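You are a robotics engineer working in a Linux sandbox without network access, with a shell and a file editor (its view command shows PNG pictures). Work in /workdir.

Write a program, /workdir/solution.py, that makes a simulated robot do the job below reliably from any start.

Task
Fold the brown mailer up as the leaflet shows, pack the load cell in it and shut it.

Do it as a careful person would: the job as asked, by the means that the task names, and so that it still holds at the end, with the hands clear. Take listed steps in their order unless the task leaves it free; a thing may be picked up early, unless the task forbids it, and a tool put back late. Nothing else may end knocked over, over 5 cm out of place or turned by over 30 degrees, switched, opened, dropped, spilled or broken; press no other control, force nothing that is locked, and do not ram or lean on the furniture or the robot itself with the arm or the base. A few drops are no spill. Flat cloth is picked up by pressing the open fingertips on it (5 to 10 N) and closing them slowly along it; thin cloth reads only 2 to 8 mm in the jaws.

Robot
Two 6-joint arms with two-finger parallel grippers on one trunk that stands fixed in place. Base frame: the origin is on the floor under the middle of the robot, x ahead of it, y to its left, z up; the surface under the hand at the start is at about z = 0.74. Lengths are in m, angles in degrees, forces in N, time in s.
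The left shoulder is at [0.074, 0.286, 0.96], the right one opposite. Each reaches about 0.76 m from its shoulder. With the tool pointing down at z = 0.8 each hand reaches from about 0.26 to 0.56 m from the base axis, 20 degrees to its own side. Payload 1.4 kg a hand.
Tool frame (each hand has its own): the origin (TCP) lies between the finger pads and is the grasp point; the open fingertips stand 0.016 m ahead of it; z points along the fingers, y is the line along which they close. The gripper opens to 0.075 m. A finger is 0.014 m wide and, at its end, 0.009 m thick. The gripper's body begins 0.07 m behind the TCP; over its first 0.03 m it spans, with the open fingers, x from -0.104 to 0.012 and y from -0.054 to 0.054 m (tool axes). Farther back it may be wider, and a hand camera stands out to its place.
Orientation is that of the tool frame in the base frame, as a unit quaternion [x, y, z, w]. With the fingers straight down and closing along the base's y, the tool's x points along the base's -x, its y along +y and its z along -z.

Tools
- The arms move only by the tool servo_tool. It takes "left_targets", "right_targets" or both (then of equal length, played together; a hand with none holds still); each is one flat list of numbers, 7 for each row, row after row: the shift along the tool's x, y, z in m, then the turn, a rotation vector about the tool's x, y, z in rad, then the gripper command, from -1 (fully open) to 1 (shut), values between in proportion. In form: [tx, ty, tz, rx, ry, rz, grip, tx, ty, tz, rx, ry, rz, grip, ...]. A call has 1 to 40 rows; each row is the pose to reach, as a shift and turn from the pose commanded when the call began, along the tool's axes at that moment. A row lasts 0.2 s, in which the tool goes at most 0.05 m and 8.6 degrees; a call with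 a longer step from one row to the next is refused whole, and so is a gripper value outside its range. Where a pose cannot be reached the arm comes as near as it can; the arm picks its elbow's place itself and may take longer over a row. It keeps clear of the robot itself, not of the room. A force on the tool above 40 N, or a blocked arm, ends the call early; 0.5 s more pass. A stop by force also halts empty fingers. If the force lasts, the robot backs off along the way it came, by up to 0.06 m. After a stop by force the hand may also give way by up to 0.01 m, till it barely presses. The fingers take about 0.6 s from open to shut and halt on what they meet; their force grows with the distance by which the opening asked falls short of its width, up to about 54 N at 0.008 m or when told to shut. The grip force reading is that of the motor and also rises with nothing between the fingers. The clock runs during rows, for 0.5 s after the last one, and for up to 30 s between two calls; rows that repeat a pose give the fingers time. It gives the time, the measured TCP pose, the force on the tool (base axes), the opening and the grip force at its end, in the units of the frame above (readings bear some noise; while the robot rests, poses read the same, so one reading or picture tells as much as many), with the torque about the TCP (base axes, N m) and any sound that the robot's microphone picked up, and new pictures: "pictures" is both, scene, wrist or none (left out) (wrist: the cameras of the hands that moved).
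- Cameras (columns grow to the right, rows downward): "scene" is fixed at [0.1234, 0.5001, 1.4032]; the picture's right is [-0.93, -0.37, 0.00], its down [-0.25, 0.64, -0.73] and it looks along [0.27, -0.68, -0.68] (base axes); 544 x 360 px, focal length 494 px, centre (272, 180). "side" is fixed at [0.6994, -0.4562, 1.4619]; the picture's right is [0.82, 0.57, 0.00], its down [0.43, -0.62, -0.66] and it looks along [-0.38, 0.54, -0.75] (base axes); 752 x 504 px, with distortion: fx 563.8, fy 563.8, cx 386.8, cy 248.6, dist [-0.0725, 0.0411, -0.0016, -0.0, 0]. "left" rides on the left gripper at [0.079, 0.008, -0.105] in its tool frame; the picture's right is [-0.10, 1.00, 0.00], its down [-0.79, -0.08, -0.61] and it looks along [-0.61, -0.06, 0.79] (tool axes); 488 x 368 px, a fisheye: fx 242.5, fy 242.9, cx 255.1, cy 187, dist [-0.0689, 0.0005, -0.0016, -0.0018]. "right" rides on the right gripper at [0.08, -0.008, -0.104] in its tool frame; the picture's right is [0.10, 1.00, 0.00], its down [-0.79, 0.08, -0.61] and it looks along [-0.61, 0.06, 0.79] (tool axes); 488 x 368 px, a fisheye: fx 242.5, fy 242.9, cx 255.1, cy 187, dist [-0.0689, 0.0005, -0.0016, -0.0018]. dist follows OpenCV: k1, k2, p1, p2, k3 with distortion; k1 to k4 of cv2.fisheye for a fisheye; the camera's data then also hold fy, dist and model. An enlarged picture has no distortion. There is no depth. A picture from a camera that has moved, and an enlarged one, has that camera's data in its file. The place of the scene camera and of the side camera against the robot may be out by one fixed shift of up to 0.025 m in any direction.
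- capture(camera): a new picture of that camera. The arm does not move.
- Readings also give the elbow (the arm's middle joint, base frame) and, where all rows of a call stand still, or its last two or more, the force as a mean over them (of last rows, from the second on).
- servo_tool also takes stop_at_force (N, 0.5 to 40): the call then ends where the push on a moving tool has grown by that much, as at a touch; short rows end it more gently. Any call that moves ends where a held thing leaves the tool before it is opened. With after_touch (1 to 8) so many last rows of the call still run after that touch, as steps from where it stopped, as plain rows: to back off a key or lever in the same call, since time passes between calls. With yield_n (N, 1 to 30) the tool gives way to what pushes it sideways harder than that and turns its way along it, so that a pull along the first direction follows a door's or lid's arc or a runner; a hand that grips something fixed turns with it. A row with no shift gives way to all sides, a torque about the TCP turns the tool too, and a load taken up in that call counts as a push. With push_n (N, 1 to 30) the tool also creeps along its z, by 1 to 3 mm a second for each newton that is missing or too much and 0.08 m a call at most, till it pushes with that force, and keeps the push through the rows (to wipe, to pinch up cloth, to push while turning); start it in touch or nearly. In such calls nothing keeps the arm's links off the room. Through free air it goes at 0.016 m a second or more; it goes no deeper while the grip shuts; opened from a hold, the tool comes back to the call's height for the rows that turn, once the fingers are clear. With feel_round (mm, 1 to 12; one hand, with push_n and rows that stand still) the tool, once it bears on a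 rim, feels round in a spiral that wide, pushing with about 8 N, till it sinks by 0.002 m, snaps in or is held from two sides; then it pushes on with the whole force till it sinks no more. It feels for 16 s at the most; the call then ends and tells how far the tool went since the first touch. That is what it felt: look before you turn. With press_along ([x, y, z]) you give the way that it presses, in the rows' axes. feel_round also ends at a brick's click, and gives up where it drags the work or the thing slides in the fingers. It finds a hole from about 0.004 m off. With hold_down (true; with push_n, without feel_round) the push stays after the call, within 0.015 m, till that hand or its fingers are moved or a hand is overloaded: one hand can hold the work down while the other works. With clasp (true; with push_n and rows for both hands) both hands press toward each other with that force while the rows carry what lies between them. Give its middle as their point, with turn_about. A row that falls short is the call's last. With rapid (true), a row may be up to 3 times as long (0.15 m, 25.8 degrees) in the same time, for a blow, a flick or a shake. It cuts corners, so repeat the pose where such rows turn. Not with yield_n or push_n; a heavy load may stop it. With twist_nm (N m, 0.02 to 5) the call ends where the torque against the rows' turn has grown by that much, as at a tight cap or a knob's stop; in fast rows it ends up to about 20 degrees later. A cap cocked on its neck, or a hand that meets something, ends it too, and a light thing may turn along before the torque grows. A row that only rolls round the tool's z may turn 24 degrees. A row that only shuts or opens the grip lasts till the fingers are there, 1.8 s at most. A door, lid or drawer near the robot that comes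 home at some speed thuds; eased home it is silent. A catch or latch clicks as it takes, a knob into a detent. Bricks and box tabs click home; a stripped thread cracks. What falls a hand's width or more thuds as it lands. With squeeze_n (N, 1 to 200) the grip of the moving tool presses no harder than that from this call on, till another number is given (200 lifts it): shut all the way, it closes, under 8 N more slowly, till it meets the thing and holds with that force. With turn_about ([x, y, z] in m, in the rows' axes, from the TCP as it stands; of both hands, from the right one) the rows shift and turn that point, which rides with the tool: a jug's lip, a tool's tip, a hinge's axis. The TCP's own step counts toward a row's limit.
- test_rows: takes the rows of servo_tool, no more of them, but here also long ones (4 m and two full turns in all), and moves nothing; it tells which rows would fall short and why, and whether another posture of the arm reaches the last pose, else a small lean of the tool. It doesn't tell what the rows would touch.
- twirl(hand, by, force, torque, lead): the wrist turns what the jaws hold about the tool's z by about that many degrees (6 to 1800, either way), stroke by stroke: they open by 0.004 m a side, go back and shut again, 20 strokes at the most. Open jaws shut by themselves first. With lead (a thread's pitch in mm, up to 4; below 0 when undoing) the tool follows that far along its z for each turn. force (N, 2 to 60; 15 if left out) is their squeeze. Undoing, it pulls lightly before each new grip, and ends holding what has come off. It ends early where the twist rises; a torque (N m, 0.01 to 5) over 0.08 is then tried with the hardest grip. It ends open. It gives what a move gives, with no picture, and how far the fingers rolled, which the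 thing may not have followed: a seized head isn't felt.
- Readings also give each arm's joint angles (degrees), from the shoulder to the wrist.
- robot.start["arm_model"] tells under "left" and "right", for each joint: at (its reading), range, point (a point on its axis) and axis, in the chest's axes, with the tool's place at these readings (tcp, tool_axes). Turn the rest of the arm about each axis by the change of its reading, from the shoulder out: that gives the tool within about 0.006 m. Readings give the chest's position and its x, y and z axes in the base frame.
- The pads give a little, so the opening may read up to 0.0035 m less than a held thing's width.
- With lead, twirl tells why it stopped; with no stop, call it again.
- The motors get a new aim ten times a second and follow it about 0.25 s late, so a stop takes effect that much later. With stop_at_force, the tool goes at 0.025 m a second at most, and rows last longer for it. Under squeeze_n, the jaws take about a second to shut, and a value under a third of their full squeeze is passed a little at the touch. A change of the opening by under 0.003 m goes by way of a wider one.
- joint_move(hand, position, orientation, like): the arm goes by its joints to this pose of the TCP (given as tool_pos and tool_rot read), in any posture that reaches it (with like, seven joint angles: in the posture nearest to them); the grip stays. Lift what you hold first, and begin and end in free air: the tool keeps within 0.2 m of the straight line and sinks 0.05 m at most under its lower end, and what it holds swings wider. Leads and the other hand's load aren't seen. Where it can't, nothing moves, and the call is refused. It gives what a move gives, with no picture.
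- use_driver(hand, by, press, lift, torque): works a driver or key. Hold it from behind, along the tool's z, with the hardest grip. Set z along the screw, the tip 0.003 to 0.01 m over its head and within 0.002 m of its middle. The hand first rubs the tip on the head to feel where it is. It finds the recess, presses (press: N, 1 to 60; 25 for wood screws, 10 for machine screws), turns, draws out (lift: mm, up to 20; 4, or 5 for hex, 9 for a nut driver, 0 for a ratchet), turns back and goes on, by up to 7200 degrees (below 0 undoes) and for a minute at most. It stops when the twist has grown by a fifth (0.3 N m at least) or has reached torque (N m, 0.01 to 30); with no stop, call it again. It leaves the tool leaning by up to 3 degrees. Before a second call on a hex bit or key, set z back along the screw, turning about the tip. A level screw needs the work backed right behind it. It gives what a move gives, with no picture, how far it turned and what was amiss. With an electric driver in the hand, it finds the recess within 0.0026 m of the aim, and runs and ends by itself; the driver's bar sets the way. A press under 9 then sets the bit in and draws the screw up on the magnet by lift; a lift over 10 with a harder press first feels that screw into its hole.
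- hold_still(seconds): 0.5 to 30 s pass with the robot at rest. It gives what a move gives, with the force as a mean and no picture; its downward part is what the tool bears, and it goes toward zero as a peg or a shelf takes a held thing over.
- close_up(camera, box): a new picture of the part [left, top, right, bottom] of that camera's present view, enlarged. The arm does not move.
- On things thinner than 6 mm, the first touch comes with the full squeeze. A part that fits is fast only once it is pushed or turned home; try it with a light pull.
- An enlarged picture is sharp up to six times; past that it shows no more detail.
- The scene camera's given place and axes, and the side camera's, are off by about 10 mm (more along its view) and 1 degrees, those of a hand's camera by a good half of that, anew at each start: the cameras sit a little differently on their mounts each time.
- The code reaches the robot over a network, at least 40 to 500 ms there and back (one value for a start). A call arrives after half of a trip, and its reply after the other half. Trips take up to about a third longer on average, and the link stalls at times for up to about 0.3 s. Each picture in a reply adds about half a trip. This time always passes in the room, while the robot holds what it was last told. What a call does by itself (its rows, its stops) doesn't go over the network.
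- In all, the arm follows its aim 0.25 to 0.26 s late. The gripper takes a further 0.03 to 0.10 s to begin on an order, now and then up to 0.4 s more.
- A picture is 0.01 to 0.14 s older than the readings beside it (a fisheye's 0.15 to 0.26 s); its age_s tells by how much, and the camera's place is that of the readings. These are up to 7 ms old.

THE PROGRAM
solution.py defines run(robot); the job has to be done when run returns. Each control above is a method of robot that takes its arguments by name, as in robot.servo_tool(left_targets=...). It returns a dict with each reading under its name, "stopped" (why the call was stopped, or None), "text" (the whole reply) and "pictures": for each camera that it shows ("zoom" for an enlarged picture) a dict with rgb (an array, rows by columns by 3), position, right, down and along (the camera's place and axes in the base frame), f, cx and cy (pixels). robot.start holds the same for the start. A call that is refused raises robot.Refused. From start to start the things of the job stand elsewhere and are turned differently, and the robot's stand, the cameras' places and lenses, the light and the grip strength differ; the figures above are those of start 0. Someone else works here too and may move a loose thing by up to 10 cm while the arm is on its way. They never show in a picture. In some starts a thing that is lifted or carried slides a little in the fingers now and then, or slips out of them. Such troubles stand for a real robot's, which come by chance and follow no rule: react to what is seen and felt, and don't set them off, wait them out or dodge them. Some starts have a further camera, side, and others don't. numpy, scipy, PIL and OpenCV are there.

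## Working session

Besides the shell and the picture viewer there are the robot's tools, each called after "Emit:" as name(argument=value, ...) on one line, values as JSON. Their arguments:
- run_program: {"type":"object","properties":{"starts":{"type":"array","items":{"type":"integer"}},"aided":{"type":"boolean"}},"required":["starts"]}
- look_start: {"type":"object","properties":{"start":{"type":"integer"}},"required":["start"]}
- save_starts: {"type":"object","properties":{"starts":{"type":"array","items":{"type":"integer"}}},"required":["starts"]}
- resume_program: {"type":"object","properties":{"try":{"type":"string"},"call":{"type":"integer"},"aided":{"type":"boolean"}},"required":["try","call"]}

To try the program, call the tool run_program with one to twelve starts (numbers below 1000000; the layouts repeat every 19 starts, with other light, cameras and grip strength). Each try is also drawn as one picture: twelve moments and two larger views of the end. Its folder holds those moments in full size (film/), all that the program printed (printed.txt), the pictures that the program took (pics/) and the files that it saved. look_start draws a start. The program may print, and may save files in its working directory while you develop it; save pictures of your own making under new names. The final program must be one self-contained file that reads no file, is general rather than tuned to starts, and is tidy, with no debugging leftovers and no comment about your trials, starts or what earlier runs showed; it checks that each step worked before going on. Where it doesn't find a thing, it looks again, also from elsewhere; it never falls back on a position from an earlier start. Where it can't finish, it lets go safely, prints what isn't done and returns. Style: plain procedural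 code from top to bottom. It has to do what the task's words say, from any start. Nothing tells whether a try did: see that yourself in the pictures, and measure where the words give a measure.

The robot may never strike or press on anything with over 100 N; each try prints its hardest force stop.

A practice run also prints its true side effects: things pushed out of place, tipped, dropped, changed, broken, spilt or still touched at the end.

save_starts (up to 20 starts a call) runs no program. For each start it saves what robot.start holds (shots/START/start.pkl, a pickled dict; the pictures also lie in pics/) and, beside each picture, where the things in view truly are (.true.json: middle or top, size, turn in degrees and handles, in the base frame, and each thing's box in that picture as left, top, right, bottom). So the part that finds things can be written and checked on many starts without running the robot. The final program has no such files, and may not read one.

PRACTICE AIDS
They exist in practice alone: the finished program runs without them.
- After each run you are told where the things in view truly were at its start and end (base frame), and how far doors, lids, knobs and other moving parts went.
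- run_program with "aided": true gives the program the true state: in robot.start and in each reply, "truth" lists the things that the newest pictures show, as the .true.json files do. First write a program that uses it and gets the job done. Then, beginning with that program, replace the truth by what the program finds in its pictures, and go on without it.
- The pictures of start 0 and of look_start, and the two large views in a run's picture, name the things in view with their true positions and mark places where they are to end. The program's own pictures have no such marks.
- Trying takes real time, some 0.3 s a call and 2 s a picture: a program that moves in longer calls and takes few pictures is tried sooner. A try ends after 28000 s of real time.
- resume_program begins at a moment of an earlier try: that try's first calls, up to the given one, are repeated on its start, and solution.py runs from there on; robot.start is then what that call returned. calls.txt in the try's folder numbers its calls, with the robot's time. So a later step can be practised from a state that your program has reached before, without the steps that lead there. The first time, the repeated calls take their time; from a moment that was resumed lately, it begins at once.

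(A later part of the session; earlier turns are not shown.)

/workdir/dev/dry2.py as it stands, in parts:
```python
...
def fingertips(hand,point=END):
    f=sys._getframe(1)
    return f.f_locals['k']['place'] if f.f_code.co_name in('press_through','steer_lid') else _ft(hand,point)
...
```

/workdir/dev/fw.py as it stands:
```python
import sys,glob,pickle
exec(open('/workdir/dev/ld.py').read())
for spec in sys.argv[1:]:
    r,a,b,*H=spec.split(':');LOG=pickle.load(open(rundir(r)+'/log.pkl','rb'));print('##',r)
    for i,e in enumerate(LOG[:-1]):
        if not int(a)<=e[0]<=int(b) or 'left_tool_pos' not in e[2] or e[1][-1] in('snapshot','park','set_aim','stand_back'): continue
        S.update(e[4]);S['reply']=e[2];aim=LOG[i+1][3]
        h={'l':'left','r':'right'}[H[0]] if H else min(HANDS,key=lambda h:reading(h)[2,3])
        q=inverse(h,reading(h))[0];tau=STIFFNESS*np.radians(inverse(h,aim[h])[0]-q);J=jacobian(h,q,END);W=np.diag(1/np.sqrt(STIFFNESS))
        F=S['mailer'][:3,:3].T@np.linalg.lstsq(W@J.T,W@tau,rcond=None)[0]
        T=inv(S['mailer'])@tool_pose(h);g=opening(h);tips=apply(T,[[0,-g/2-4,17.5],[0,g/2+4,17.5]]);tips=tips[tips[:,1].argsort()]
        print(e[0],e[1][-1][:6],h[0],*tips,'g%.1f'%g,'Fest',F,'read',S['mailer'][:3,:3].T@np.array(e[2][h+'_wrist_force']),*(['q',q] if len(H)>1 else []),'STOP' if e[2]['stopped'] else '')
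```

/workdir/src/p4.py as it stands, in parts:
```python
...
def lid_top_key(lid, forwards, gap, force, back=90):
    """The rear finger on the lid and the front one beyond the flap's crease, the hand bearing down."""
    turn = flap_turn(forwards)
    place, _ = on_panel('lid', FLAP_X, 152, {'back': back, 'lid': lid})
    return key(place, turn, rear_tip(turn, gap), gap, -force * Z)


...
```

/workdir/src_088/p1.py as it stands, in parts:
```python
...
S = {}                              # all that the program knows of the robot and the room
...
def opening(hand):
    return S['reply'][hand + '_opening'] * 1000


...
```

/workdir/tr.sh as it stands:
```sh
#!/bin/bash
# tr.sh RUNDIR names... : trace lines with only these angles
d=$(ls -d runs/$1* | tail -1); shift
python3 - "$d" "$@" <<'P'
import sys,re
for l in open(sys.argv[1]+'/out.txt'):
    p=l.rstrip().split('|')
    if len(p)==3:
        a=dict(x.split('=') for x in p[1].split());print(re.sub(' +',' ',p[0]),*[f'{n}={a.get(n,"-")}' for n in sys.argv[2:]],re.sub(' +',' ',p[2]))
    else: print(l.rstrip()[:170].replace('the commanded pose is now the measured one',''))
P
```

```bash
cd /workdir; ls runs | tail -30; for s in 33 34 35 36; do echo "#### $s"; ./tr.sh 089_start$s flap back lid front | grep -v "head pan" | sed -n '/shut the lid/,$p' | head -40 | cut -c1-170; done
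```

```text
087_start17
087_start3
087_start5
087_start6
087_start7
087_start9
088_start14
088_start17
088_start20
088_start21
088_start22
088_start23
088_start24
088_start26
088_start27
088_start28
088_start29
088_start31
089_start30
089_start32
089_start33
089_start34
089_start35
089_start36
089_start37
089_start38
089_start39
089_start41
089_start44
089_start47
#### 33
== 11 shut the lid call 444 t 1138.1
  447 look l [427 212 -90] [-4.   4.1  1.4] front=86/86 back=88/87 q 0.88
  454 look r [426 214 -90] [-7.1  5.9  1.4] front=87/86 back=84/87 q 0.80
  474 look l [424 212 -91] [-3.8  5.7  1.4] front=84/86 back=86/86 lid=-4/-4 wingR=170/172 q 0.87
  496 look l [416 210 -90] [-4.   4.4  1.4] front=84/86 back=83/79 wingL=99/96 q 0.91
 498 fold_flap:1893 r[53 19 83] g3.9  flap=- back=92 lid=25 front=86  [419 199 742] -93.0 1
  500 look l [418 204 -91] [-1.5  5.2  1.6] front=82/86 back=87/92 lid=29/25 q 0.89
 503 fold_flap:1903 l[ 8 14 169] g0.0  flap=- back=92 lid=25 front=86  [419 199 742] -93.0 0
 505 fold_flap:1906 l[ 9 -4 157] g5.6 r[47 21 82] g3.9  flap=4 back=92 lid=25 front=86  [418 199 741] -92.0 0
 507 fold_flap:1906 l[ 9 0 158] g18.7 r[47 20 82] g3.9  flap=7 back=92 lid=26 front=86  [418 199 741] -92.0 0
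 509 fold_flap:1906 l[ 10 6 155] g32.7 r[47 19 82] g3.9  flap=7 back=92 lid=26 front=86  [417 199 741] -92.0 0
 511 fold_flap:1906 l[ 10 4 153] g32.7 r[47 19 82] g3.9  flap=10 back=92 lid=27 front=86  [417 199 741] -92.0 0
 513 fold_flap:1906 l[ 10 1 151] g32.5 r[47 19 82] g3.9  flap=11 back=92 lid=27 front=86  [417 199 741] -92.0 0
 515 fold_flap:1906 l[ 10 8 147] g48.3 r[47 18 81] g3.9  flap=16 back=92 lid=28 front=86  [416 199 741] -91.0 0
 517 fold_flap:1906 l[ 10 7 146] g47.9 r[47 17 81] g3.9  flap=18 back=92 lid=29 front=86  [416 199 741] -91.0 0
 519 fold_flap:1906 l[ 10 4 142] g48.3 r[47 17 81] g3.9  flap=29 back=92 lid=29 front=86  [416 199 741] -91.0 0
 521 fold_flap:1906 l[ 10 1 128] g48.4 r[46 16 81] g3.9  flap=64 back=92 lid=29 front=86  [416 199 741] -91.0 0
 523 fold_flap:1906 l[ 8 6 117] g48.7 r[44 13 81] g3.9  flap=105 back=92 lid=29 front=86  [416 199 741] -91.0 0
 525 fold_flap:1906 l[ 8 10 114] g48.4 r[44 12 81] g3.9  flap=120 back=92 lid=29 front=86  [416 199 741] -91.0 0
 527 fold_flap:1908 l[ 8 5 113] g31.1  flap=122 back=92 lid=28 front=86  [419 199 741] -93.0 0
 529 fold_flap:1910 l[ 9 -4 106] g30.6 r[47 19 81] g3.9  flap=114 back=92 lid=28 front=86  [419 199 741] -93.0 0
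 537 tuck_flap_in:1921 l[ 12 -27 64] g30.6  flap=107 back=92 lid=70 front=85  [427 195 741] -95.0 0
 539 tuck_flap_in:1925 l[ 10 -38 71] g59.8  flap=94 back=92 lid=70 front=79  [427 195 741] -95.0 0
 542 draw_front_in:1938 l[ 11 -41 37] g57.4  flap=87 back=- lid=92 front=79  [426 195 741] -96.0 0
 544 draw_front_in:1940 l[ 9 -34 41] g43.4  flap=87 back=- lid=92 front=79  [425 195 741] -96.0 0
 546 draw_front_in:1940 l[ 10 -31 43] g37.9  flap=88 back=92 lid=92 front=85  [425 195 741] -96.0 0
 548 draw_front_in:1940 l[ 10 -30 43] g34.3  flap=88 back=92 lid=92 front=89  [425 195 741] -96.0 0
 550 draw_front_in:1940 l[ 9 -30 43] g34.1  flap=88 back=92 lid=92 front=89  [425 195 741] -96.0 0
 553 draw_front_in:1942 l[ 10 -38 40] g52.4  flap=88 back=- lid=92 front=89  [426 196 741] -97.0 0
 555 draw_front_in:1944 l[-18 -42 113] g52.1  flap=88 back=92 lid=92 front=89  [426 196 741] -97.0 0
  557 look l [423 200 -96] [-3.4  4.   0.7] front=86/89 back=92/92 lid=79/92 flap=105/88 wingR=99/103 q 0.98 0.83
>> 557 Trying to shut the lid: the lid does not stay shut.
  561 look l [423 199 -96] [-3.5  3.2  0.7] front=85/89 back=92/92 flap=107/88 q 0.97
 565 draw_front_in:1938 l[ 10 -48 37] g58.1  flap=80 back=- lid=99 front=89  [426 196 741] -97.0 0
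 567 draw_front_in:1940 l[ 8 -36 40] g43.6  flap=74 back=- lid=103 front=89  [426 196 741] -97.0 0
 569 draw_front_in:1940 l[ 9 -33 41] g37.5  flap=75 back=- lid=102 front=89  [427 196 741] -97.0 0
 571 draw_front_in:1940 l[ 8 -31 43] g34.1  flap=78 back=- lid=101 front=92  [428 196 741] -96.0 0
 573 draw_front_in:1940 l[ 8 -30 44] g29.2  flap=83 back=88 lid=96 front=92  [432 195 741] -96.0 0
 576 draw_front_in:1942 l[ 9 -37 39] g51.6  flap=83 back=- lid=96 front=92  [434 195 741] -95.0 0
 578 draw_front_in:1944 l[-18 -41 112] g51.3  flap=83 back=88 lid=96 front=92  [434 195 741] -95.0 0
#### 34
== 11 shut the lid call 367 t 754.5
  370 look l [449 187 -88] [-9.1 12.3  1.6] front=88/88 back=86/85 q 0.96
  377 look r [448 187 -88] [-9.9 12.3  1.5] front=88/88 back=87/85 q 0.99
  397 look l [446 185 -89] [-8.4 11.2  2.7] front=85/87 back=87/85 lid=-4/-1 wingR=170/172 q 0.98
  420 look l [437 186 -89] [-7.7 11.5  2.1] front=83/86 back=85/82 wingL=97/96 q 0.96
 422 fold_flap:1893 r[55 28 87] g2.9  flap=- back=88 lid=28 front=86  [454 168 742] -97.0 1
  424 look l [445 180 -94] [-7.3 12.6  1.7] front=84/86 back=91/88 lid=24/28 q 0.97
 427 fold_flap:1903 l[ 9 15 172] g0.0  flap=- back=88 lid=28 front=86  [452 167 741] -96.0 0
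 429 fold_flap:1906 l[ 9 -3 159] g5.8 r[48 24 85] g2.9  flap=6 back=89 lid=29 front=86  [452 167 741] -96.0 0
 431 fold_flap:1906 l[ 10 0 159] g18.6 r[48 23 85] g2.9  flap=7 back=89 lid=29 front=85  [451 167 741] -95.0 0
 433 fold_flap:1906 l[ 10 4 157] g32.7 r[48 21 85] g2.9  flap=9 back=90 lid=29 front=85  [450 167 741] -95.0 0
 435 fold_flap:1906 l[ 10 1 155] g32.7 r[48 21 85] g2.9  flap=13 back=90 lid=29 front=85  [450 167 741] -95.0 0
 437 fold_flap:1906 l[ 10 4 150] g48.1 r[47 19 84] g2.9  flap=19 back=91 lid=28 front=85  [449 167 741] -94.0 0
 439 fold_flap:1906 l[ 10 1 145] g48.1 r[47 19 84] g2.9  flap=30 back=91 lid=29 front=85  [449 167 741] -94.0 0
 441 fold_flap:1906 l[ 9 -3 128] g48.5 r[47 18 84] g2.9  flap=59 back=91 lid=29 front=85  [449 167 741] -94.0 0
 443 fold_flap:1906 l[ 9 -1 120] g48.3 r[45 16 84] g2.9  flap=76 back=91 lid=28 front=85  [449 167 741] -94.0 0
 445 fold_flap:1906 l[ 10 4 110] g48.4 r[45 15 84] g2.9  flap=104 back=91 lid=28 front=85  [449 167 741] -94.0 0
 447 fold_flap:1908 l[ 8 -1 110] g31.5  flap=106 back=91 lid=28 front=85  [452 167 741] -95.0 0
 449 fold_flap:1910 l[ 9 -5 109] g31.6 r[47 20 84] g2.9  flap=103 back=91 lid=28 front=85  [452 167 741] -95.0 0
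  ! 451 ['leave_wing'] stopped stopped in row 2 (left hand): the held thing left the tool; 
 460 tuck_flap_in:1921 l[ 15 -18 77] g30.5  flap=87 back=- lid=62 front=79  [477 162 741] -96.0 0
 462 tuck_flap_in:1924 l[ 15 -18 76] g30.6  flap=86 back=- lid=62 front=79  [477 162 741] -96.0 0
 464 tuck_flap_in:1924 l[ 15 -18 76] g30.6  flap=86 back=- lid=62 front=79  [477 162 741] -96.0 0
 466 tuck_flap_in:1924 l[ 15 -20 74] g30.7  flap=86 back=- lid=63 front=79  [477 162 741] -96.0 0
 468 tuck_flap_in:1925 l[ 10 -44 67] g59.8  flap=48 back=- lid=78 front=79  [471 162 741] -100.0 0
 471 draw_front_in:1938 l[ 11 -45 36] g58.0  flap=-34 back=- lid=92 front=78  [472 162 741] -101.0 0
 473 draw_front_in:1940 l[ 10 -39 39] g43.7  flap=-32 back=- lid=92 front=78  [471 162 741] -101.0 0
 475 draw_front_in:1940 l[ 9 -36 41] g38.2  flap=-32 back=- lid=92 front=78  [471 162 741] -101.0 0
 477 draw_front_in:1940 l[ 9 -34 41] g32.9  flap=-34 back=- lid=92 front=78  [472 162 741] -101.0 0
 479 draw_front_in:1940 l[ 9 -33 41] g28.0  flap=-40 back=- lid=93 front=78  [473 162 741] -101.0 0
 482 draw_front_in:1942 l[ 10 -40 38] g52.1  flap=-33 back=- lid=92 front=77  [478 162 741] -101.0 0
 484 draw_front_in:1944 l[-18 -41 112] g51.9  flap=-5 back=- lid=57 front=77  [477 162 741] -101.0 0
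  486 look l [470 175 -99] [-7.5 13.3  1.8] front=77/77 back=92/-99 lid=81/57 flap=90/-5 wingR=105/103 q 0.86 0.88
== 12 square the front wall call 486 t 927.4
  488 look l [470 177 -99] [-7.  14.7  2.3] front=77/77 back=92/92 lid=83/57 flap=88/-5 q 0.83
 493 draw_front_in:1938 l[-23 -32 46] g72.4  flap=-42 back=92 lid=85 front=77  [477 162 741] -101.0 0
 495 draw_front_in:1940 l[-24 -24 44] g57.0  flap=-66 back=92 lid=93 front=77  [482 162 741] -102.0 0
 497 draw_front_in:1940 l[-23 -24 42] g51.1  flap=-69 back=92 lid=96 front=77  [486 161 741] -102.0 0
 499 draw_front_in:1940 l[-25 -21 42] g46.7  flap=-69 back=92 lid=96 front=77  [490 160 741] -103.0 0
 501 draw_front_in:1940 l[-25 -20 43] g43.0  flap=-69 back=92 lid=95 front=78  [492 160 741] -103.0 0
#### 35
== 11 shut the lid call 339 t 675.3
  342 look l [428 128 -88] [-4.5  0.8  0.1] front=87/88 back=90/87 q 0.90
  349 look r [428 129 -88] [-4.   3.5 -0.2] front=87/88 back=88/87 q 0.91
  369 look l [423 128 -89] [-4.   1.8 -0.1] front=88/88 back=87/86 lid=-5/-3 wingR=171/172 q 0.94
  389 look l [421 129 -90] [-4.4  1.5  0.1] front=88/88 back=82/82 wingL=94/96 q 0.94
 391 fold_flap:1893 r[55 22 81] g2.6  flap=- back=92 lid=24 front=88  [426 126 743] -94.0 1
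  393 look l [423 126 -94] [-3.2  0.4  0.3] front=86/88 back=93/92 lid=23/25 q 0.92
 396 fold_flap:1903 l[ 7 12 170] g0.0  flap=- back=92 lid=25 front=88  [425 125 742] -94.0 1
 398 fold_flap:1906 l[ 8 -4 159] g6.7 r[52 25 80] g2.4  flap=6 back=92 lid=26 front=88  [425 125 742] -93.0 0
 400 fold_flap:1906 l[ 8 -2 159] g18.9 r[52 23 80] g2.4  flap=8 back=92 lid=26 front=88  [423 125 741] -92.0 0
 402 fold_flap:1906 l[ 9 4 157] g32.5 r[51 22 80] g2.4  flap=8 back=92 lid=26 front=88  [421 125 741] -92.0 0
 404 fold_flap:1906 l[ 9 1 155] g32.5 r[51 22 80] g2.4  flap=12 back=92 lid=26 front=88  [421 125 741] -92.0 0
 406 fold_flap:1906 l[ 9 -2 152] g32.7 r[52 22 80] g2.4  flap=15 back=92 lid=27 front=88  [421 125 741] -92.0 0
 408 fold_flap:1906 l[ 8 -3 137] g48.1 r[51 20 80] g2.3  flap=46 back=92 lid=28 front=88  [419 125 741] -91.0 0
 410 fold_flap:1906 l[ 7 -4 128] g48.2 r[50 18 80] g2.6  flap=64 back=92 lid=27 front=88  [419 125 741] -91.0 0
 412 fold_flap:1906 l[ 7 -1 117] g48.3 r[49 17 80] g2.6  flap=89 back=92 lid=27 front=88  [419 125 741] -91.0 0
 414 fold_flap:1906 l[ 8 4 112] g48.1 r[48 17 80] g2.6  flap=107 back=92 lid=26 front=88  [420 126 741] -92.0 0
 416 fold_flap:1908 l[ 7 2 109] g31.2  flap=122 back=92 lid=26 front=88  [421 126 742] -93.0 0
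 418 fold_flap:1910 l[ 9 -5 106] g31.1 r[50 21 80] g2.3  flap=115 back=92 lid=26 front=88  [421 126 741] -93.0 0
 426 tuck_flap_in:1921 l[ 12 -30 61] g30.6  flap=106 back=92 lid=72 front=88  [428 125 741] -91.0 0
 428 tuck_flap_in:1925 l[ 8 -43 67] g59.7  flap=98 back=- lid=75 front=84  [428 125 741] -91.0 0
 431 draw_front_in:1938 l[ 10 -45 37] g57.1  flap=88 back=- lid=92 front=83  [428 125 741] -91.0 0
 433 draw_front_in:1940 l[ 8 -36 41] g42.8  flap=88 back=92 lid=92 front=83  [429 125 741] -91.0 0
 435 draw_front_in:1940 l[ 9 -34 42] g37.7  flap=88 back=92 lid=92 front=83  [429 125 741] -91.0 0
 437 draw_front_in:1940 l[ 8 -32 42] g36.4  flap=88 back=92 lid=92 front=88  [430 125 741] -90.0 0
 439 draw_front_in:1940 l[ 8 -31 43] g31.2  flap=88 back=92 lid=92 front=89  [430 125 741] -90.0 0
 442 draw_front_in:1942 l[ 9 -38 39] g52.7  flap=88 back=- lid=92 front=89  [433 125 741] -90.0 0
 444 draw_front_in:1944 l[-19 -42 112] g52.4  flap=88 back=92 lid=92 front=89  [433 125 741] -90.0 0
  446 look l [429 126 -90] [-4.2  1.1 -0.1] front=87/89 back=92/92 lid=87/92 flap=96/88 wingR=97/103 q 0.98 0.82
== 12 square the front wall call 446 t 836.6
  448 look l [430 127 -90] [-3.2  2.3  0.1] front=88/89 back=92/92 q 0.99
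DONE t 852.7
#### 36
== 11 shut the lid call 333 t 710.9
  336 look l [417 212 -90] [-6.5  0.6  0.4] front=86/86 back=83/81 q 0.94
  343 look r [419 215 -90] [-4.4  4.3  0.4] front=86/-99 back=81/80 q 0.98
  363 look l [413 211 -90] [-5.3  0.6  0.6] front=86/86 back=82/79 lid=-6/-2 wingR=170/172 q 0.95
  386 look l [406 210 -90] [-5.1 -0.1  0.5] front=86/86 back=78/79 wingL=104/99 q 0.92
 388 fold_flap:1893 r[53 21 86] g3.6  flap=- back=92 lid=25 front=86  [410 203 742] -92.0 1
  390 look l [406 206 -91] [-4.4  3.2  0.6] front=84/86 back=89/92 lid=29/25 q 0.92
 393 fold_flap:1903 l[ 9 11 169] g0.3  flap=- back=92 lid=25 front=86  [410 203 741] -92.0 0
 395 fold_flap:1906 l[ 10 -4 157] g5.8 r[49 23 86] g3.6  flap=6 back=92 lid=26 front=86  [410 203 741] -92.0 0
 397 fold_flap:1906 l[ 10 -1 158] g18.6 r[48 22 86] g3.6  flap=9 back=92 lid=26 front=86  [409 203 741] -92.0 0
 399 fold_flap:1906 l[ 10 -4 156] g18.5 r[49 23 86] g3.6  flap=11 back=92 lid=27 front=86  [409 203 741] -92.0 0
 401 fold_flap:1906 l[ 9 -1 153] g33.4 r[49 21 85] g3.6  flap=17 back=92 lid=28 front=86  [409 203 741] -91.0 0
 403 fold_flap:1906 l[ 10 -4 150] g33.4 r[49 21 85] g3.6  flap=20 back=92 lid=29 front=86  [409 203 741] -91.0 0
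 405 fold_flap:1906 l[ 9 -4 133] g48.1 r[48 20 85] g3.6  flap=52 back=92 lid=29 front=86  [408 203 741] -91.0 0
 407 fold_flap:1906 l[ 9 -4 125] g48.1 r[48 19 85] g3.6  flap=66 back=92 lid=29 front=86  [408 203 741] -91.0 0
 409 fold_flap:1906 l[ 8 1 113] g48.1 r[46 17 85] g3.6  flap=94 back=92 lid=28 front=86  [409 203 741] -91.0 0
 411 fold_flap:1906 l[ 8 7 108] g48.2 r[46 16 86] g3.6  flap=113 back=92 lid=28 front=86  [409 203 741] -91.0 0
 413 fold_flap:1908 l[ 8 3 107] g31.4  flap=116 back=92 lid=27 front=86  [411 203 741] -93.0 0
 415 fold_flap:1910 l[ 9 -2 106] g31.4 r[48 21 85] g3.6  flap=111 back=92 lid=27 front=86  [411 203 741] -93.0 0
 423 tuck_flap_in:1921 l[ 10 -33 58] g30.2  flap=98 back=92 lid=75 front=84  [411 202 741] -93.0 0
 425 tuck_flap_in:1925 l[ 9 -43 69] g60.3  flap=96 back=92 lid=72 front=80  [411 202 741] -93.0 0
 428 draw_front_in:1938 l[ 10 -45 36] g57.1  flap=88 back=- lid=92 front=80  [411 202 741] -93.0 0
 430 draw_front_in:1940 l[ 8 -38 39] g42.7  flap=88 back=92 lid=92 front=80  [410 202 741] -93.0 0
 432 draw_front_in:1940 l[ 8 -35 40] g36.6  flap=88 back=92 lid=92 front=84  [410 202 741] -93.0 0
 434 draw_front_in:1940 l[ 9 -34 41] g33.1  flap=88 back=92 lid=92 front=89  [410 202 741] -93.0 0
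 436 draw_front_in:1940 l[ 9 -34 42] g32.5  flap=88 back=92 lid=92 front=89  [410 202 741] -93.0 0
 439 draw_front_in:1942 l[ 9 -42 37] g53.0  flap=88 back=- lid=92 front=89  [413 202 741] -94.0 0
 441 draw_front_in:1944 l[-17 -42 111] g52.4  flap=88 back=92 lid=92 front=89  [413 202 741] -94.0 0
  443 look l [407 203 -94] [-5.8  1.5  0. ] front=87/89 back=92/92 lid=93/92 flap=96/88 wingR=97/103 q 0.98 0.79
== 12 square the front wall call 443 t 900.8
  445 look l [407 203 -94] [-5.7  0.6  0.1] front=88/89 back=92/92 q 0.98
DONE t 917.5
```

```bash
cd /workdir; cat > dev/flaptab.py <<'E'
import sys,glob,re
for b in sys.argv[1:]:
  for d in sorted(glob.glob(f'runs/{b}_start*'),key=lambda d:int(d.split('start')[1])):
    L=[l.rstrip() for l in open(d+'/out.txt')]
    def rec(l):
        p=l.split('|')
        if len(p)!=3: return None
        a=dict(x.split('=') for x in p[1].split()); return re.sub(' +',' ',p[0]),a,p[2]
    ff=[rec(l) for l in L if 'fold_flap' in l and rec(l)]; tt=[rec(l) for l in L if 'tuck_flap_in' in l and rec(l)]
    if not ff or not tt: continue
    fl=[int(r[1].get('flap',0)) for r in ff]
    g=lambda r:re.search(r'l\[([^\]]*)\] g([\d.]+)',r[0]).groups()
    print(d[5:],'max',max(fl),'last3',fl[-3:],'curl',g(ff[-3]),'pinch',g(ff[-1]),'lid',ff[-1][1].get('lid'),'| tuck',g(tt[0]),{k:tt[0][1].get(k) for k in('flap','lid','front')}, 'dx',int(tt[0][2].split()[0].strip('['))-int(ff[-1][2].split()[0].strip('[')) if tt[0][2].split()[0].strip('[') else '')
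E
python3 dev/flaptab.py 085 086 087 088 089 | tr -d "'"
```

```text
088_start21 max 118 last3 [105, 117, 118] curl ( 8 4 107, 48.6) pinch ( 9 0 105, 28.0) lid 26 | tuck ( 9 -33 58, 27.4) {flap: 105, lid: 75, front: 82} dx 0
088_start22 max 127 last3 [21, 11, 9] curl ( 9 3 104, 48.3) pinch (10 8 98, 27.4) lid 82 | tuck ( 7 -32 56, 28.2) {flap: 118, lid: 77, front: 78} dx -12
088_start23 max 122 last3 [115, 122, 120] curl ( 7 4 106, 47.7) pinch ( 8 -1 105, 28.5) lid 26 | tuck ( 9 -30 61, 28.2) {flap: 107, lid: 74, front: 81} dx 5
088_start24 max 118 last3 [113, 118, 117] curl ( 9 5 108, 48.3) pinch ( 10 -2 107, 27.6) lid 27 | tuck ( 9 -34 56, 28.1) {flap: 107, lid: 78, front: 78} dx -1
088_start26 max 112 last3 [99, 112, 112] curl ( 13 0 107, 48.3) pinch ( 12 1 107, 28.2) lid 30 | tuck ( 8 -14 109, 69.7) {flap: None, lid: 12, front: 78} dx 32
088_start27 max 120 last3 [110, 120, 117] curl ( 7 7 109, 48.8) pinch ( 9 2 106, 28.2) lid 26 | tuck ( 6 -33 57, 28.1) {flap: 107, lid: 79, front: 77} dx -3
088_start29 max 121 last3 [116, 121, 118] curl ( 7 8 108, 48.0) pinch ( 9 0 106, 27.9) lid 28 | tuck ( 7 -32 56, 28.6) {flap: 107, lid: 77, front: 78} dx -2
088_start31 max 119 last3 [106, 119, 118] curl ( 10 4 108, 48.1) pinch ( 11 2 107, 28.1) lid 26 | tuck ( 7 -22 96, 69.6) {flap: 69, lid: 15, front: 88} dx 49
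089_start32 max 108 last3 [92, 108, 99] curl ( 10 -1 112, 48.5) pinch ( 12 -5 112, 30.9) lid 27 | tuck ( 15 -28 63, 31.1) {flap: 96, lid: 72, front: 81} dx 8
089_start33 max 122 last3 [120, 122, 114] curl ( 8 10 114, 48.4) pinch ( 9 -4 106, 30.6) lid 28 | tuck ( 12 -27 64, 30.6) {flap: 107, lid: 70, front: 85} dx 8
089_start34 max 106 last3 [-23, -23, -24] curl ( 11 7 107, 47.5) pinch ( 8 -1 99, 30.8) lid 52 | tuck ( 15 -18 77, 30.5) {flap: 87, lid: 62, front: 79} dx 18
089_start35 max 122 last3 [107, 122, 115] curl ( 8 4 112, 48.1) pinch ( 9 -5 106, 31.1) lid 26 | tuck ( 12 -30 61, 30.6) {flap: 106, lid: 72, front: 88} dx 7
089_start36 max 116 last3 [113, 116, 111] curl ( 8 7 108, 48.2) pinch ( 9 -2 106, 31.4) lid 27 | tuck ( 10 -33 58, 30.2) {flap: 98, lid: 75, front: 84} dx 0
089_start37 max 109 last3 [98, 109, 107] curl ( 7 2 111, 48.4) pinch ( 10 -4 109, 31.3) lid 26 | tuck ( 11 -32 60, 30.7) {flap: 95, lid: 74, front: 80} dx 4
089_start39 max 121 last3 [111, 121, 117] curl ( 7 5 108, 48.3) pinch ( 8 -2 105, 30.7) lid 26 | tuck ( 10 -31 58, 30.9) {flap: 99, lid: 76, front: 87} dx 5
089_start41 max 121 last3 [111, 121, 117] curl ( 9 4 110, 48.0) pinch ( 9 -4 105, 31.1) lid 26 | tuck ( 10 -32 58, 31.3) {flap: 117, lid: 74, front: 82} dx -1
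089_start44 max 113 last3 [103, 113, 111] curl ( 7 4 116, 47.7) pinch ( 9 -5 109, 30.6) lid 27 | tuck ( 9 -31 62, 30.6) {flap: 111, lid: 71, front: 86} dx -1
089_start47 max 113 last3 [109, 113, 113] curl ( 8 4 107, 48.3) pinch ( 9 -1 106, 31.2) lid 27 | tuck ( 10 -28 63, 30.6) {flap: 98, lid: 72, front: 82} dx 7
```

```bash
cd /workdir; python3 dev/fw.py 89.34:443:468:l; python3 dev/fw.py 89.35:412:428:l; cat crop.py; ls runs/089_start34 runs/089_start34/film | head -40
```

```text
## 89.34
444 press_ l [ 10. -24. 110.] [ 10.  32. 111.] g48.4 Fest [ 1.  4. -4.] read [-1.  1.  7.] 
446 fold_f l [  8. -20. 110.] [  8.  19. 110.] g31.5 Fest [ 1.  4. -4.] read [-0. -3.  4.] 
448 fold_f l [ 10. -25. 110.] [  9.  15. 108.] g31.6 Fest [ 1.  1. -5.] read [ 0. -2.  4.] 
450 leave_ l [ 11. -25. 109.] [ 10.  17. 108.] g33.9 Fest [ 1.  1. -4.] read [-1. -8.  2.] 
451 leave_ l [ 10. -22. 112.] [  9.  21. 111.] g34.6 Fest [ 1.  1. -6.] read [ 0. 10.  2.] STOP
454 leave_ l [ 10. -20. 111.] [ 10.  19. 110.] g30.8 Fest [ 1.  1. -5.] read [-0. -1.  6.] 
455 leave_ l [ 10. -21. 111.] [ 10.  18. 110.] g30.9 Fest [ 1.  1. -5.] read [-0. -0.  5.] 
456 leave_ l [ 11. -23. 109.] [ 11.  16. 108.] g30.9 Fest [ 1.  1. -5.] read [-1. -8.  5.] 
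457 leave_ l [ 10. -22. 109.] [ 10.  16. 108.] g30.9 Fest [ 1.  1. -5.] read [-1. -3.  4.] 
459 tuck_f l [ 15. -32.  64.] [15. -4. 90.] g30.5 Fest [ 2.  4. -9.] read [-1.  0.  8.] 
461 tuck_f l [ 15. -32.  63.] [15. -4. 89.] g30.6 Fest [ 2.  4. -9.] read [-1. -1.  9.] 
463 tuck_f l [ 15. -33.  63.] [15. -4. 89.] g30.6 Fest [  2.   4. -11.] read [-1. -1.  8.] 
465 tuck_f l [ 15. -34.  61.] [15. -5. 87.] g30.7 Fest [  1.   3. -12.] read [-0. -1. 10.] 
467 tuck_f l [ 10. -78.  67.] [ 10. -11.  67.] g59.8 Fest [-0. -1. -2.] read [ 1. -2.  1.] 
## 89.35
413 press_ l [  8. -24. 112.] [  7.  32. 113.] g48.1 Fest [ 1.  4. -5.] read [-1. -4.  4.] 
415 fold_f l [  7. -17. 109.] [  7.  22. 109.] g31.2 Fest [ 1.  4. -4.] read [-1. -4.  3.] 
417 fold_f l [  9. -24. 107.] [  9.  15. 106.] g31.1 Fest [ 1.  1. -4.] read [-1.  0.  4.] 
419 leave_ l [ 10. -23. 106.] [  9.  16. 106.] g31.1 Fest [ 0.  0. -4.] read [ 0. -1.  4.] 
420 leave_ l [ 10. -22. 106.] [  9.  17. 106.] g31.2 Fest [ 0.  0. -4.] read [-0.  1.  4.] 
421 leave_ l [ 10. -22. 106.] [  9.  17. 106.] g31.2 Fest [ 0.  0. -4.] read [0. 0. 3.] 
422 leave_ l [ 10. -22. 106.] [ 10.  17. 106.] g31.2 Fest [ 0.  0. -4.] read [-0.  0.  4.] 
423 leave_ l [ 10. -22. 106.] [ 10.  17. 106.] g31.2 Fest [ 0.  0. -4.] read [-0. -1.  4.] 
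425 tuck_f l [ 12. -45.  49.] [ 12. -15.  74.] g30.6 Fest [ 1.  3. -6.] read [ 0. -1.  5.] 
427 tuck_f l [  8. -77.  67.] [ 8. -9. 68.] g59.7 Fest [ 0. -1. -2.] read [0. 1. 1.] 
# crop.py RUN.START x0 y0 x1 y1 cols n1 n2 ... -> /tmp/s.jpg
import cv2,numpy as np,sys,glob
d=glob.glob('/workdir/runs/%03d_start%s'%(int(sys.argv[1].split('.')[0]),(sys.argv[1].split('.')+['*'])[1]))[0]
x0,y0,x1,y1,cols=map(int,sys.argv[2:7]);ims=[]
for f in sys.argv[7:]:
    im=cv2.imread(f'{d}/tr{int(f):03d}.jpg')[y0:y1,x0:x1]; im=cv2.resize(im,(360,int(360*(y1-y0)/(x1-x0))),interpolation=cv2.INTER_CUBIC); im=(255*(im/255.)**.7).astype(np.uint8)
    cv2.putText(im,str(f),(4,16),0,0.6,(0,255,255),1); ims.append(im)
while len(ims)%cols: ims.append(ims[0]*0)
cv2.imwrite('/tmp/s.jpg',np.vstack([np.hstack(ims[i:i+cols]) for i in range(0,len(ims),cols)]))
runs/089_start34:
calls.txt
film
film.png
log.pkl
look058.jpg
look067.jpg
look076.jpg
look085.jpg
look094.jpg
look105.jpg
look122.jpg
look125.jpg
look135.jpg
look138.jpg
look148.jpg
look151.jpg
look174.jpg
look177.jpg
look187.jpg
look190.jpg
look200.jpg
look203.jpg
look210.jpg
look220.jpg
look222.jpg
look232.jpg
look242.jpg
look244.jpg
look254.jpg
look256.jpg
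look266.jpg
look292.jpg
look311.jpg
look314.jpg
look322.jpg
look343.jpg
look349.jpg
look351.jpg
look365.jpg
```

```bash
cd /workdir; cat dev/ld.py; cat mk.py; cat dev/harness.py 2>/dev/null | head -120; ls dev
```

```text
import sys,glob,pickle,copy
for f in 'p1 p2 p3 p4'.split(): exec(compile(open(f'/workdir/src/{f}.py').read(),f,'exec'))
np.set_printoptions(suppress=True,linewidth=200,precision=0)
def rundir(r): return glob.glob('/workdir/runs/%03d_start%s'%(int(r.split('.')[0]),(r.split('.')+['*'])[1]))[0]
def fake(dx=0,dy=0):
    S.clear();S.update(angles=dict.fromkeys(PANELS,0),unsure={},holds={},offsets={h:np.zeros(6) for h in HANDS},area=dict(near=160+dx,far=620+dx,left=222+dy,tape=-250+dy));S['mailer']=on_table(415,max(S['area']['tape']+260,40),-89)
def card_points(angles,skip=()):
    P=[];F=panel_frames(angles)
    for i,(n,(_,_,_,o)) in enumerate(PANELS.items()):
        if n in skip: continue
        g=np.mgrid[-200:200:6,-100:230:6].reshape(2,-1).T
        ins=STENCILS[i][(g[:,1]+150)*2,(g[:,0]+200)*2]>0
        pts=np.r_[np.c_[g[ins],np.zeros(ins.sum())],FINE_RIM[0][FINE_RIM[2]==i]]
        P.append(apply(F[n],pts))
    return np.vstack(P)
def clear(k,P,first=2):
    T=inv(S['mailer'])@key_pose(k);m,h=hand_boxes(k['gap'])
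    return box_distance(apply(inv(T),P),m[first:],h[first:])-1.4
def load_view(run,n):
    d=rundir(run);LOG=pickle.load(open(d+'/log.pkl','rb'));LK=pickle.load(open(d+'/looks.pkl','rb'))
    l=[x for x in LK if x[0]<=n][-1];S.clear();S.update({'maybe':(),'unheard':set(),**copy.deepcopy(l[3])})
    r=[e for e in LOG if e[0]==n][0][2];S['reply']=[e[2] for e in LOG if e[0]<=n and 'left_tool_pos' in e[2]][-1];pic=dict(r['pictures'][l[1]]);pic['rgb']=cv2.imdecode(np.frombuffer(pic['rgb'],np.uint8),1)
    return make_view(l[1],pic),pic['rgb'],l
def draw(view, rgb, frame, angles):
    im = (255 * (rgb[..., ::-1] / 255.) ** .75).astype(np.uint8).copy()
    F = placed_panels(inv(camera_pose(view)) @ frame, angles); P = place_points(F, FINE_RIM[0], FINE_RIM[2])
    for u in project(view['lens'], P[first_hit(F, P, [0]) > .97]) * 16: cv2.circle(im, tuple(np.int32(u).tolist()), 10, (0, 0, 255), -1, cv2.LINE_AA, 4)
    return im
def log_view(LOG,n,hand=None):
    e=[e for e in LOG if e[0]==n][0];hand=hand or list(e[2]['pictures'])[0]
    S['reply']=[x[2] for x in LOG if x[0]<=n and 'left_tool_pos' in x[2]][-1];pic=dict(e[2]['pictures'][hand]);pic['rgb']=cv2.imdecode(np.frombuffer(pic['rgb'],np.uint8),1)
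    return make_view(hand,pic),pic['rgb']
def bgr(rgb): return (255*(rgb[...,::-1]/255.)**.75).astype(np.uint8)
def g3(a): return np.dstack([np.uint8(np.clip(a,0,1)*255)]*3)
# mk.py [clean] [until=N] [from=RUN:STEP] [extra=file]
import sys,pickle,base64,glob
s=''.join(open(f'/workdir/src/p{i}.py').read() for i in (1,2,3,4));a=dict((x.split('=')+[1])[:2] for x in sys.argv[1:])
if 'clean' not in a:
    s+=open('/workdir/src/harness.py').read()
    if 'until' in a: s=s.replace('UNTIL = None','UNTIL = '+a['until'])
    if 'trace' in a: s=s.replace('TRACE = []','TRACE = %r'%[int(x) if x.isdigit() else x for x in a['trace'].split(',')])
    if 'budget' in a: s=s.replace('BUDGET = 190','BUDGET = '+a['budget'])
    if 'once' in a: s=s.replace('TRIES = 3','TRIES = 1')
    if 'cam' in a: s=s.replace("CAM = 'scene'",'CAM = %r'%a['cam'])
    if 'from' in a:
        M=[]
        for f in a['from'].split(','):
            r,k=f.split(':');d=glob.glob('/workdir/runs/%03d_start%s'%(int(r.split('.')[0]),(r.split('.')+['*'])[1]))[0];m=pickle.load(open(d+'/marks.pkl','rb'))[int(k)];M.append(m);print('resume',d.split('/')[-1],'call',m[1])
        s=s.replace('STATE = None','STATE = %r'%base64.b64encode(pickle.dumps(M)).decode())
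    if 'extra' in a: s+=open(a['extra']).read()
compile(s,'solution.py','exec');open('/workdir/solution.py','w').write(s)
a1.py
a10.py
a11.py
a12.py
a13.py
a14.py
a15.py
a16.py
a17.py
a18.py
a2.py
a3.py
a4.py
a5.py
a6.py
a7.py
a8.py
a9.py
base.py
cal.py
cal10.pkl
cells.py
dry.py
dry2.py
dry3.py
drylid.py
e1.py
e10.py
e11.py
e12.py
e13.py
e14.py
e15.py
e16.py
e17.py
e18.py
e19.py
e2.py
e20.py
e3.py
e4.py
e5.py
e6.py
e7.py
e8.py
e9.py
errs.py
fit.py
flaptab.py
forces.py
fw.py
geo.py
key.py
kin.py
kin0.py
ld.py
lib.py
mk.py
mov.py
over.py
plans.py
ring.py
s1.py
s2.py
s3.py
s4.py
s5.py
s6.py
s7.py
seat.py
sub.py
t1.py
t10.py
t2.py
t3.py
t4.py
t5.py
t6.py
t7.py
t8.py
t9.py
tr.py
vis.py
x_lever.py
x_lid.py
x_side.py
```

```bash
cd /workdir; cat src/harness.py; cat > dev/pinch.py <<'E'
import sys,re
exec(open('/workdir/dev/ld.py').read())
for b in sys.argv[1:]:
  for d in sorted(glob.glob(f'runs/{b}_start*'),key=lambda d:int(d.split('start')[1])):
    LOG=pickle.load(open(d+'/log.pkl','rb'))
    L={int(l.split()[0]):l for l in open(d+'/out.txt') if re.match(r' *\d+ (fold_flap|tuck_flap_in)',l)}
    es=[e for e in LOG if e[1] and e[1][-1]=='fold_flap' and 'left_tool_pos' in e[2]]
    ts=[e for e in LOG if e[1] and e[1][-1]=='tuck_flap_in' and 'left_tool_pos' in e[2]]
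    if not es or not ts: continue
    e=[x for x in es if x[0]<ts[0][0]][-1];S.update(e[4]);S['reply']=e[2];a=S['angles'];g=round(opening('left'))
    p=lid_top_key(a['lid'],0,g,3.5,a['back']);err=fingertips('left',p['point'])-p['place']
    f=lambda n:re.findall(r'(?:flap|lid)=(-?\d+)',L.get(n+1,''))
    t=ts[0];S.update(t[4]);S['reply']=t[2];k=lid_top_key(69,41,g,3.5);e2=fingertips('left',k['point'])-k['place']
    print(d[5:],g,'lid %.0f back %.0f'%(a['lid'],a['back']),'pinch err',np.round(err,1).tolist(),f(e[0]),'tuck err',np.round(e2,1).tolist(),f(t[0]))
E
python3 dev/pinch.py 088 089 | tr -d "'"
```

```text
# ================================================================ development harness
import pickle, base64, copy, traceback, time, os
np.set_printoptions(suppress=True, linewidth=200, precision=1)
STATE = None
UNTIL = None
BUDGET = 190
TRACE = []
CAM = 'scene'
TXT = open('out.txt', 'a')
LOG, MARKS, LOOKS, TRUTH, N = [], {}, [], {}, [-1]
def say(*a): TXT.write(' '.join(map(str, a)) + '\n'); TXT.flush()
def print_(*a): say('>>', N[0], *a)
def tang():
    out = {}
    for n, t in TRUTH.items():
        if 'now' in t and n.startswith('brown'):
            w = n.split()[2:]; s = {'left': 'L', 'right': 'R'}.get(w[0], ''); k = ' '.join(w[1:] if s else w)
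            out[{'front wall': 'front', 'back wall': 'back', 'lid': 'lid', 'tuck flap': 'flap', 'outer wall': 'outer', 'wall top': 'top', 'inner wall': 'inner', 'front ear': 'frontear', 'back ear': 'backear', 'lid wing': 'wing'}[k] + s] = t['now']
    return out
def tpose():
    t = TRUTH.get('brown mailer')
    return None if t is None else np.array([t['centre'][0] * 1000, t['centre'][1] * 1000, t['yaw']])
def small(r):
    r = {k: v for k, v in r.items() if k not in ('arm_model', 'text')}
    r['pictures'] = {c: {**p, 'rgb': cv2.imencode('.png', p['rgb'])[1].tobytes()} for c, p in (r.get('pictures') or {}).items()}
    return r
def state(): return copy.deepcopy({k: (v if k != 'reply' else {a: b for a, b in v.items() if a not in ('pictures', 'arm_model')}) for k, v in S.items() if k != 'robot'})
class Spy:
    def __init__(s, robot): s.r = robot; s.Refused = robot.Refused; s.start = robot.start
    def __getattr__(s, name):
        def call(**k):
            stack = [f.name for f in traceback.extract_stack()[:-1] if f.name not in ('play', 'move', 'run', 'attempt', 'travel', 'move_both', '<module>', '<lambda>', 'look_', 'wrapped') and f.filename == __file__ ][-3:]
            try: r = getattr(s.r, name)(**k)
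            except s.Refused as e: say('   refused', name, stack, e); raise
            N[0] += 1
            if MARKS and N[0] - MARKS[max(MARKS)][1] > BUDGET: raise RuntimeError('budget')
            if r.get('truth'): TRUTH.clear()
            for t in r.get('truth') or []: TRUTH[t['name']] = t
            LOG.append((N[0], stack, small(r), dict(S['aim']), {k: S.get(k) for k in ('mailer', 'offsets')}))
            for a, b in r.items():
                if not a.startswith(('left_', 'right_', 'chest', 'text', 'clock', 'truth', 'pictures', 'stopped in', 'stops so')) and b and 'joints allow' not in a or 'leant' in a:
                    say('  !', N[0], stack[-1:], a[:60], str(b)[:110])
            return r
        return call
def draw(view, rgb, frame, angles):
    im = (255 * (rgb[..., ::-1] / 255.) ** .75).astype(np.uint8).copy()
    F = placed_panels(inv(camera_pose(view)) @ frame, angles); P = place_points(F, FINE_RIM[0], FINE_RIM[2])
    for u in project(view['lens'], P[first_hit(F, P, [0]) > .97]) * 16: cv2.circle(im, tuple(np.int32(u).tolist()), 10, (0, 0, 255), -1, cv2.LINE_AA, 4)
    return im
_look, _fine, _cell, _cal = look, fine_fit, look_for_cell, solve_calibration
SHARE = []
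_mv = make_view
def make_view(hand, picture): return {**_mv(hand, picture), 'rgb': picture['rgb']}
def fine_fit(*a, **k):
    out = _fine(*a, **k); SHARE.append(out[2]); return out
def look(hand, slack=10):
    before = state(); SHARE.clear(); n0 = N[0]
    try: view = _look(hand, slack)
    finally: LOOKS.append((n0 + 1, hand, slack, before, copy.deepcopy(TRUTH)))
    T, t = tang(), tpose(); A = S['angles']
    d = '' if t is None else planar(S['mailer']) - t
    if t is not None: d[2] = wrap(d[2])
    names = [n for n in A if n in before['unsure'] or abs(A[n] - T.get(n, A[n])) > 14 or n in ('front', 'back') and A[n]]
    say(f'  {N[0]} look {hand[0]}', np.round(planar(S['mailer'])).astype(int), d, ' '.join(f"{n}={A[n]:.0f}/{T.get(n, -99):.0f}" for n in names), 'q', *['%.2f' % s for s in SHARE])
    cv2.imwrite(f'look{N[0]:03d}.jpg', draw(view, view['rgb'], S['mailer'], A))
    return view
def look_for_cell(*a, **k):
    _cell(*a, **k)
_near, _disc = cell_seen_near, find_disc
DISC = [0]
def find_disc(*a):
    out = _disc(*a); DISC[0] = out; return out
def cell_seen_near(view, place, *a, **k):
    ok = _near(view, place, *a, **k); t = TRUTH.get('load cell')
    say(f'  {N[0]} disc', ok, DISC[0][0] - place, '%.2f' % DISC[0][1], '' if t is None else DISC[0][0] - np.array(t['centre'][:2]) * 1000); return ok
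def solve_calibration(s):
    out = _cal(s); say('  cal', len(s), 'worst %.1f' % out[3], *out[1].values(), 'q', min(SHARE)); return out
_play = play
def play(paths, *a, **k):
    st = [f for f in traceback.extract_stack() if f.filename == __file__]
    out = _play(paths, *a, **k)
    names = [f.name for f in st]
    hit = [f for f in st if f.name in TRACE or f.lineno in TRACE]
    if hit and names.count('play') == 1 and 'travel' not in names and 'look' not in names:
        TRUTH.clear(); r = S['robot'].capture(camera=CAM); t = TRUTH.get('brown mailer', {})
        cv2.imwrite(f'tr{N[0]:03d}.jpg', r['pictures'][CAM]['rgb'][..., ::-1])
        say(f'    {N[0]} {hit[-1].name}:{hit[-1].lineno}', *[f'{h[0]}{np.round(fingertips(h)).astype(int)} g{opening(h):.1f}' for h in paths], '|', *[f'{n}={v:.0f}' for n, v in tang().items() if abs(v) > 2], '|', np.int32(np.array(t.get('centre', [0])) * 1000), t.get('yaw'), t.get('tilt'))
    return out
TRIES = 3
def attempt(name, step, _a=attempt):
    if TRIES > 1: return _a(name, step)
    try: step(); return True
    except Trouble as e: say('>>', N[0], e)
def run(robot):
    global print
    print = print_
    os.makedirs('.', exist_ok=True)
    spy = Spy(robot); first = 0
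    if STATE and robot.start['clock'] > 0:
        st, N[0], first, T = min(pickle.loads(base64.b64decode(STATE)), key=lambda m: abs(m[0]['reply']['clock'] - robot.start['clock'])); S.update({'clicked': False, 'maybe': (), 'adrift': set(), **st}); S['robot'] = spy; TRUTH.update(T)
    else:
        for t in robot.start.get('truth') or []: TRUTH[t['name']] = t
        begin(spy); LOG.append((-1, [], small(robot.start), dict(S['aim']))); N[0] = 0
    try:
        for index, (name, step) in list(enumerate(STEPS))[first:]:
            MARKS[index] = (state(), N[0], index, copy.deepcopy(TRUTH))
            if index == UNTIL: break
            say('==', index, name, 'call', N[0], 't', S['reply']['clock'], {k: int(v) for k, v in S['area'].items()} if index == 2 else '')
            if not attempt(name, step): say('FAILED', index); break
        else: stand_back(); say('DONE t', S['reply']['clock'])
    except Exception:
        say('CRASH', '\n'.join(l for l in traceback.format_exc().split('\n')[-7:]))
    finally:
        pickle.dump(LOG, open('log.pkl', 'wb')); pickle.dump(MARKS, open('marks.pkl', 'wb')); pickle.dump(LOOKS, open('looks.pkl', 'wb'))Traceback (most recent call last):
  File "/workdir/dev/pinch.py", line 10, in <module>
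    e=[x for x in es if x[0]<ts[0][0]][-1];S.update(e[4]);S['reply']=e[2];a=S['angles'];g=round(opening('left'))
                                                                            ~^^^^^^^^^^
KeyError: 'angles'
```

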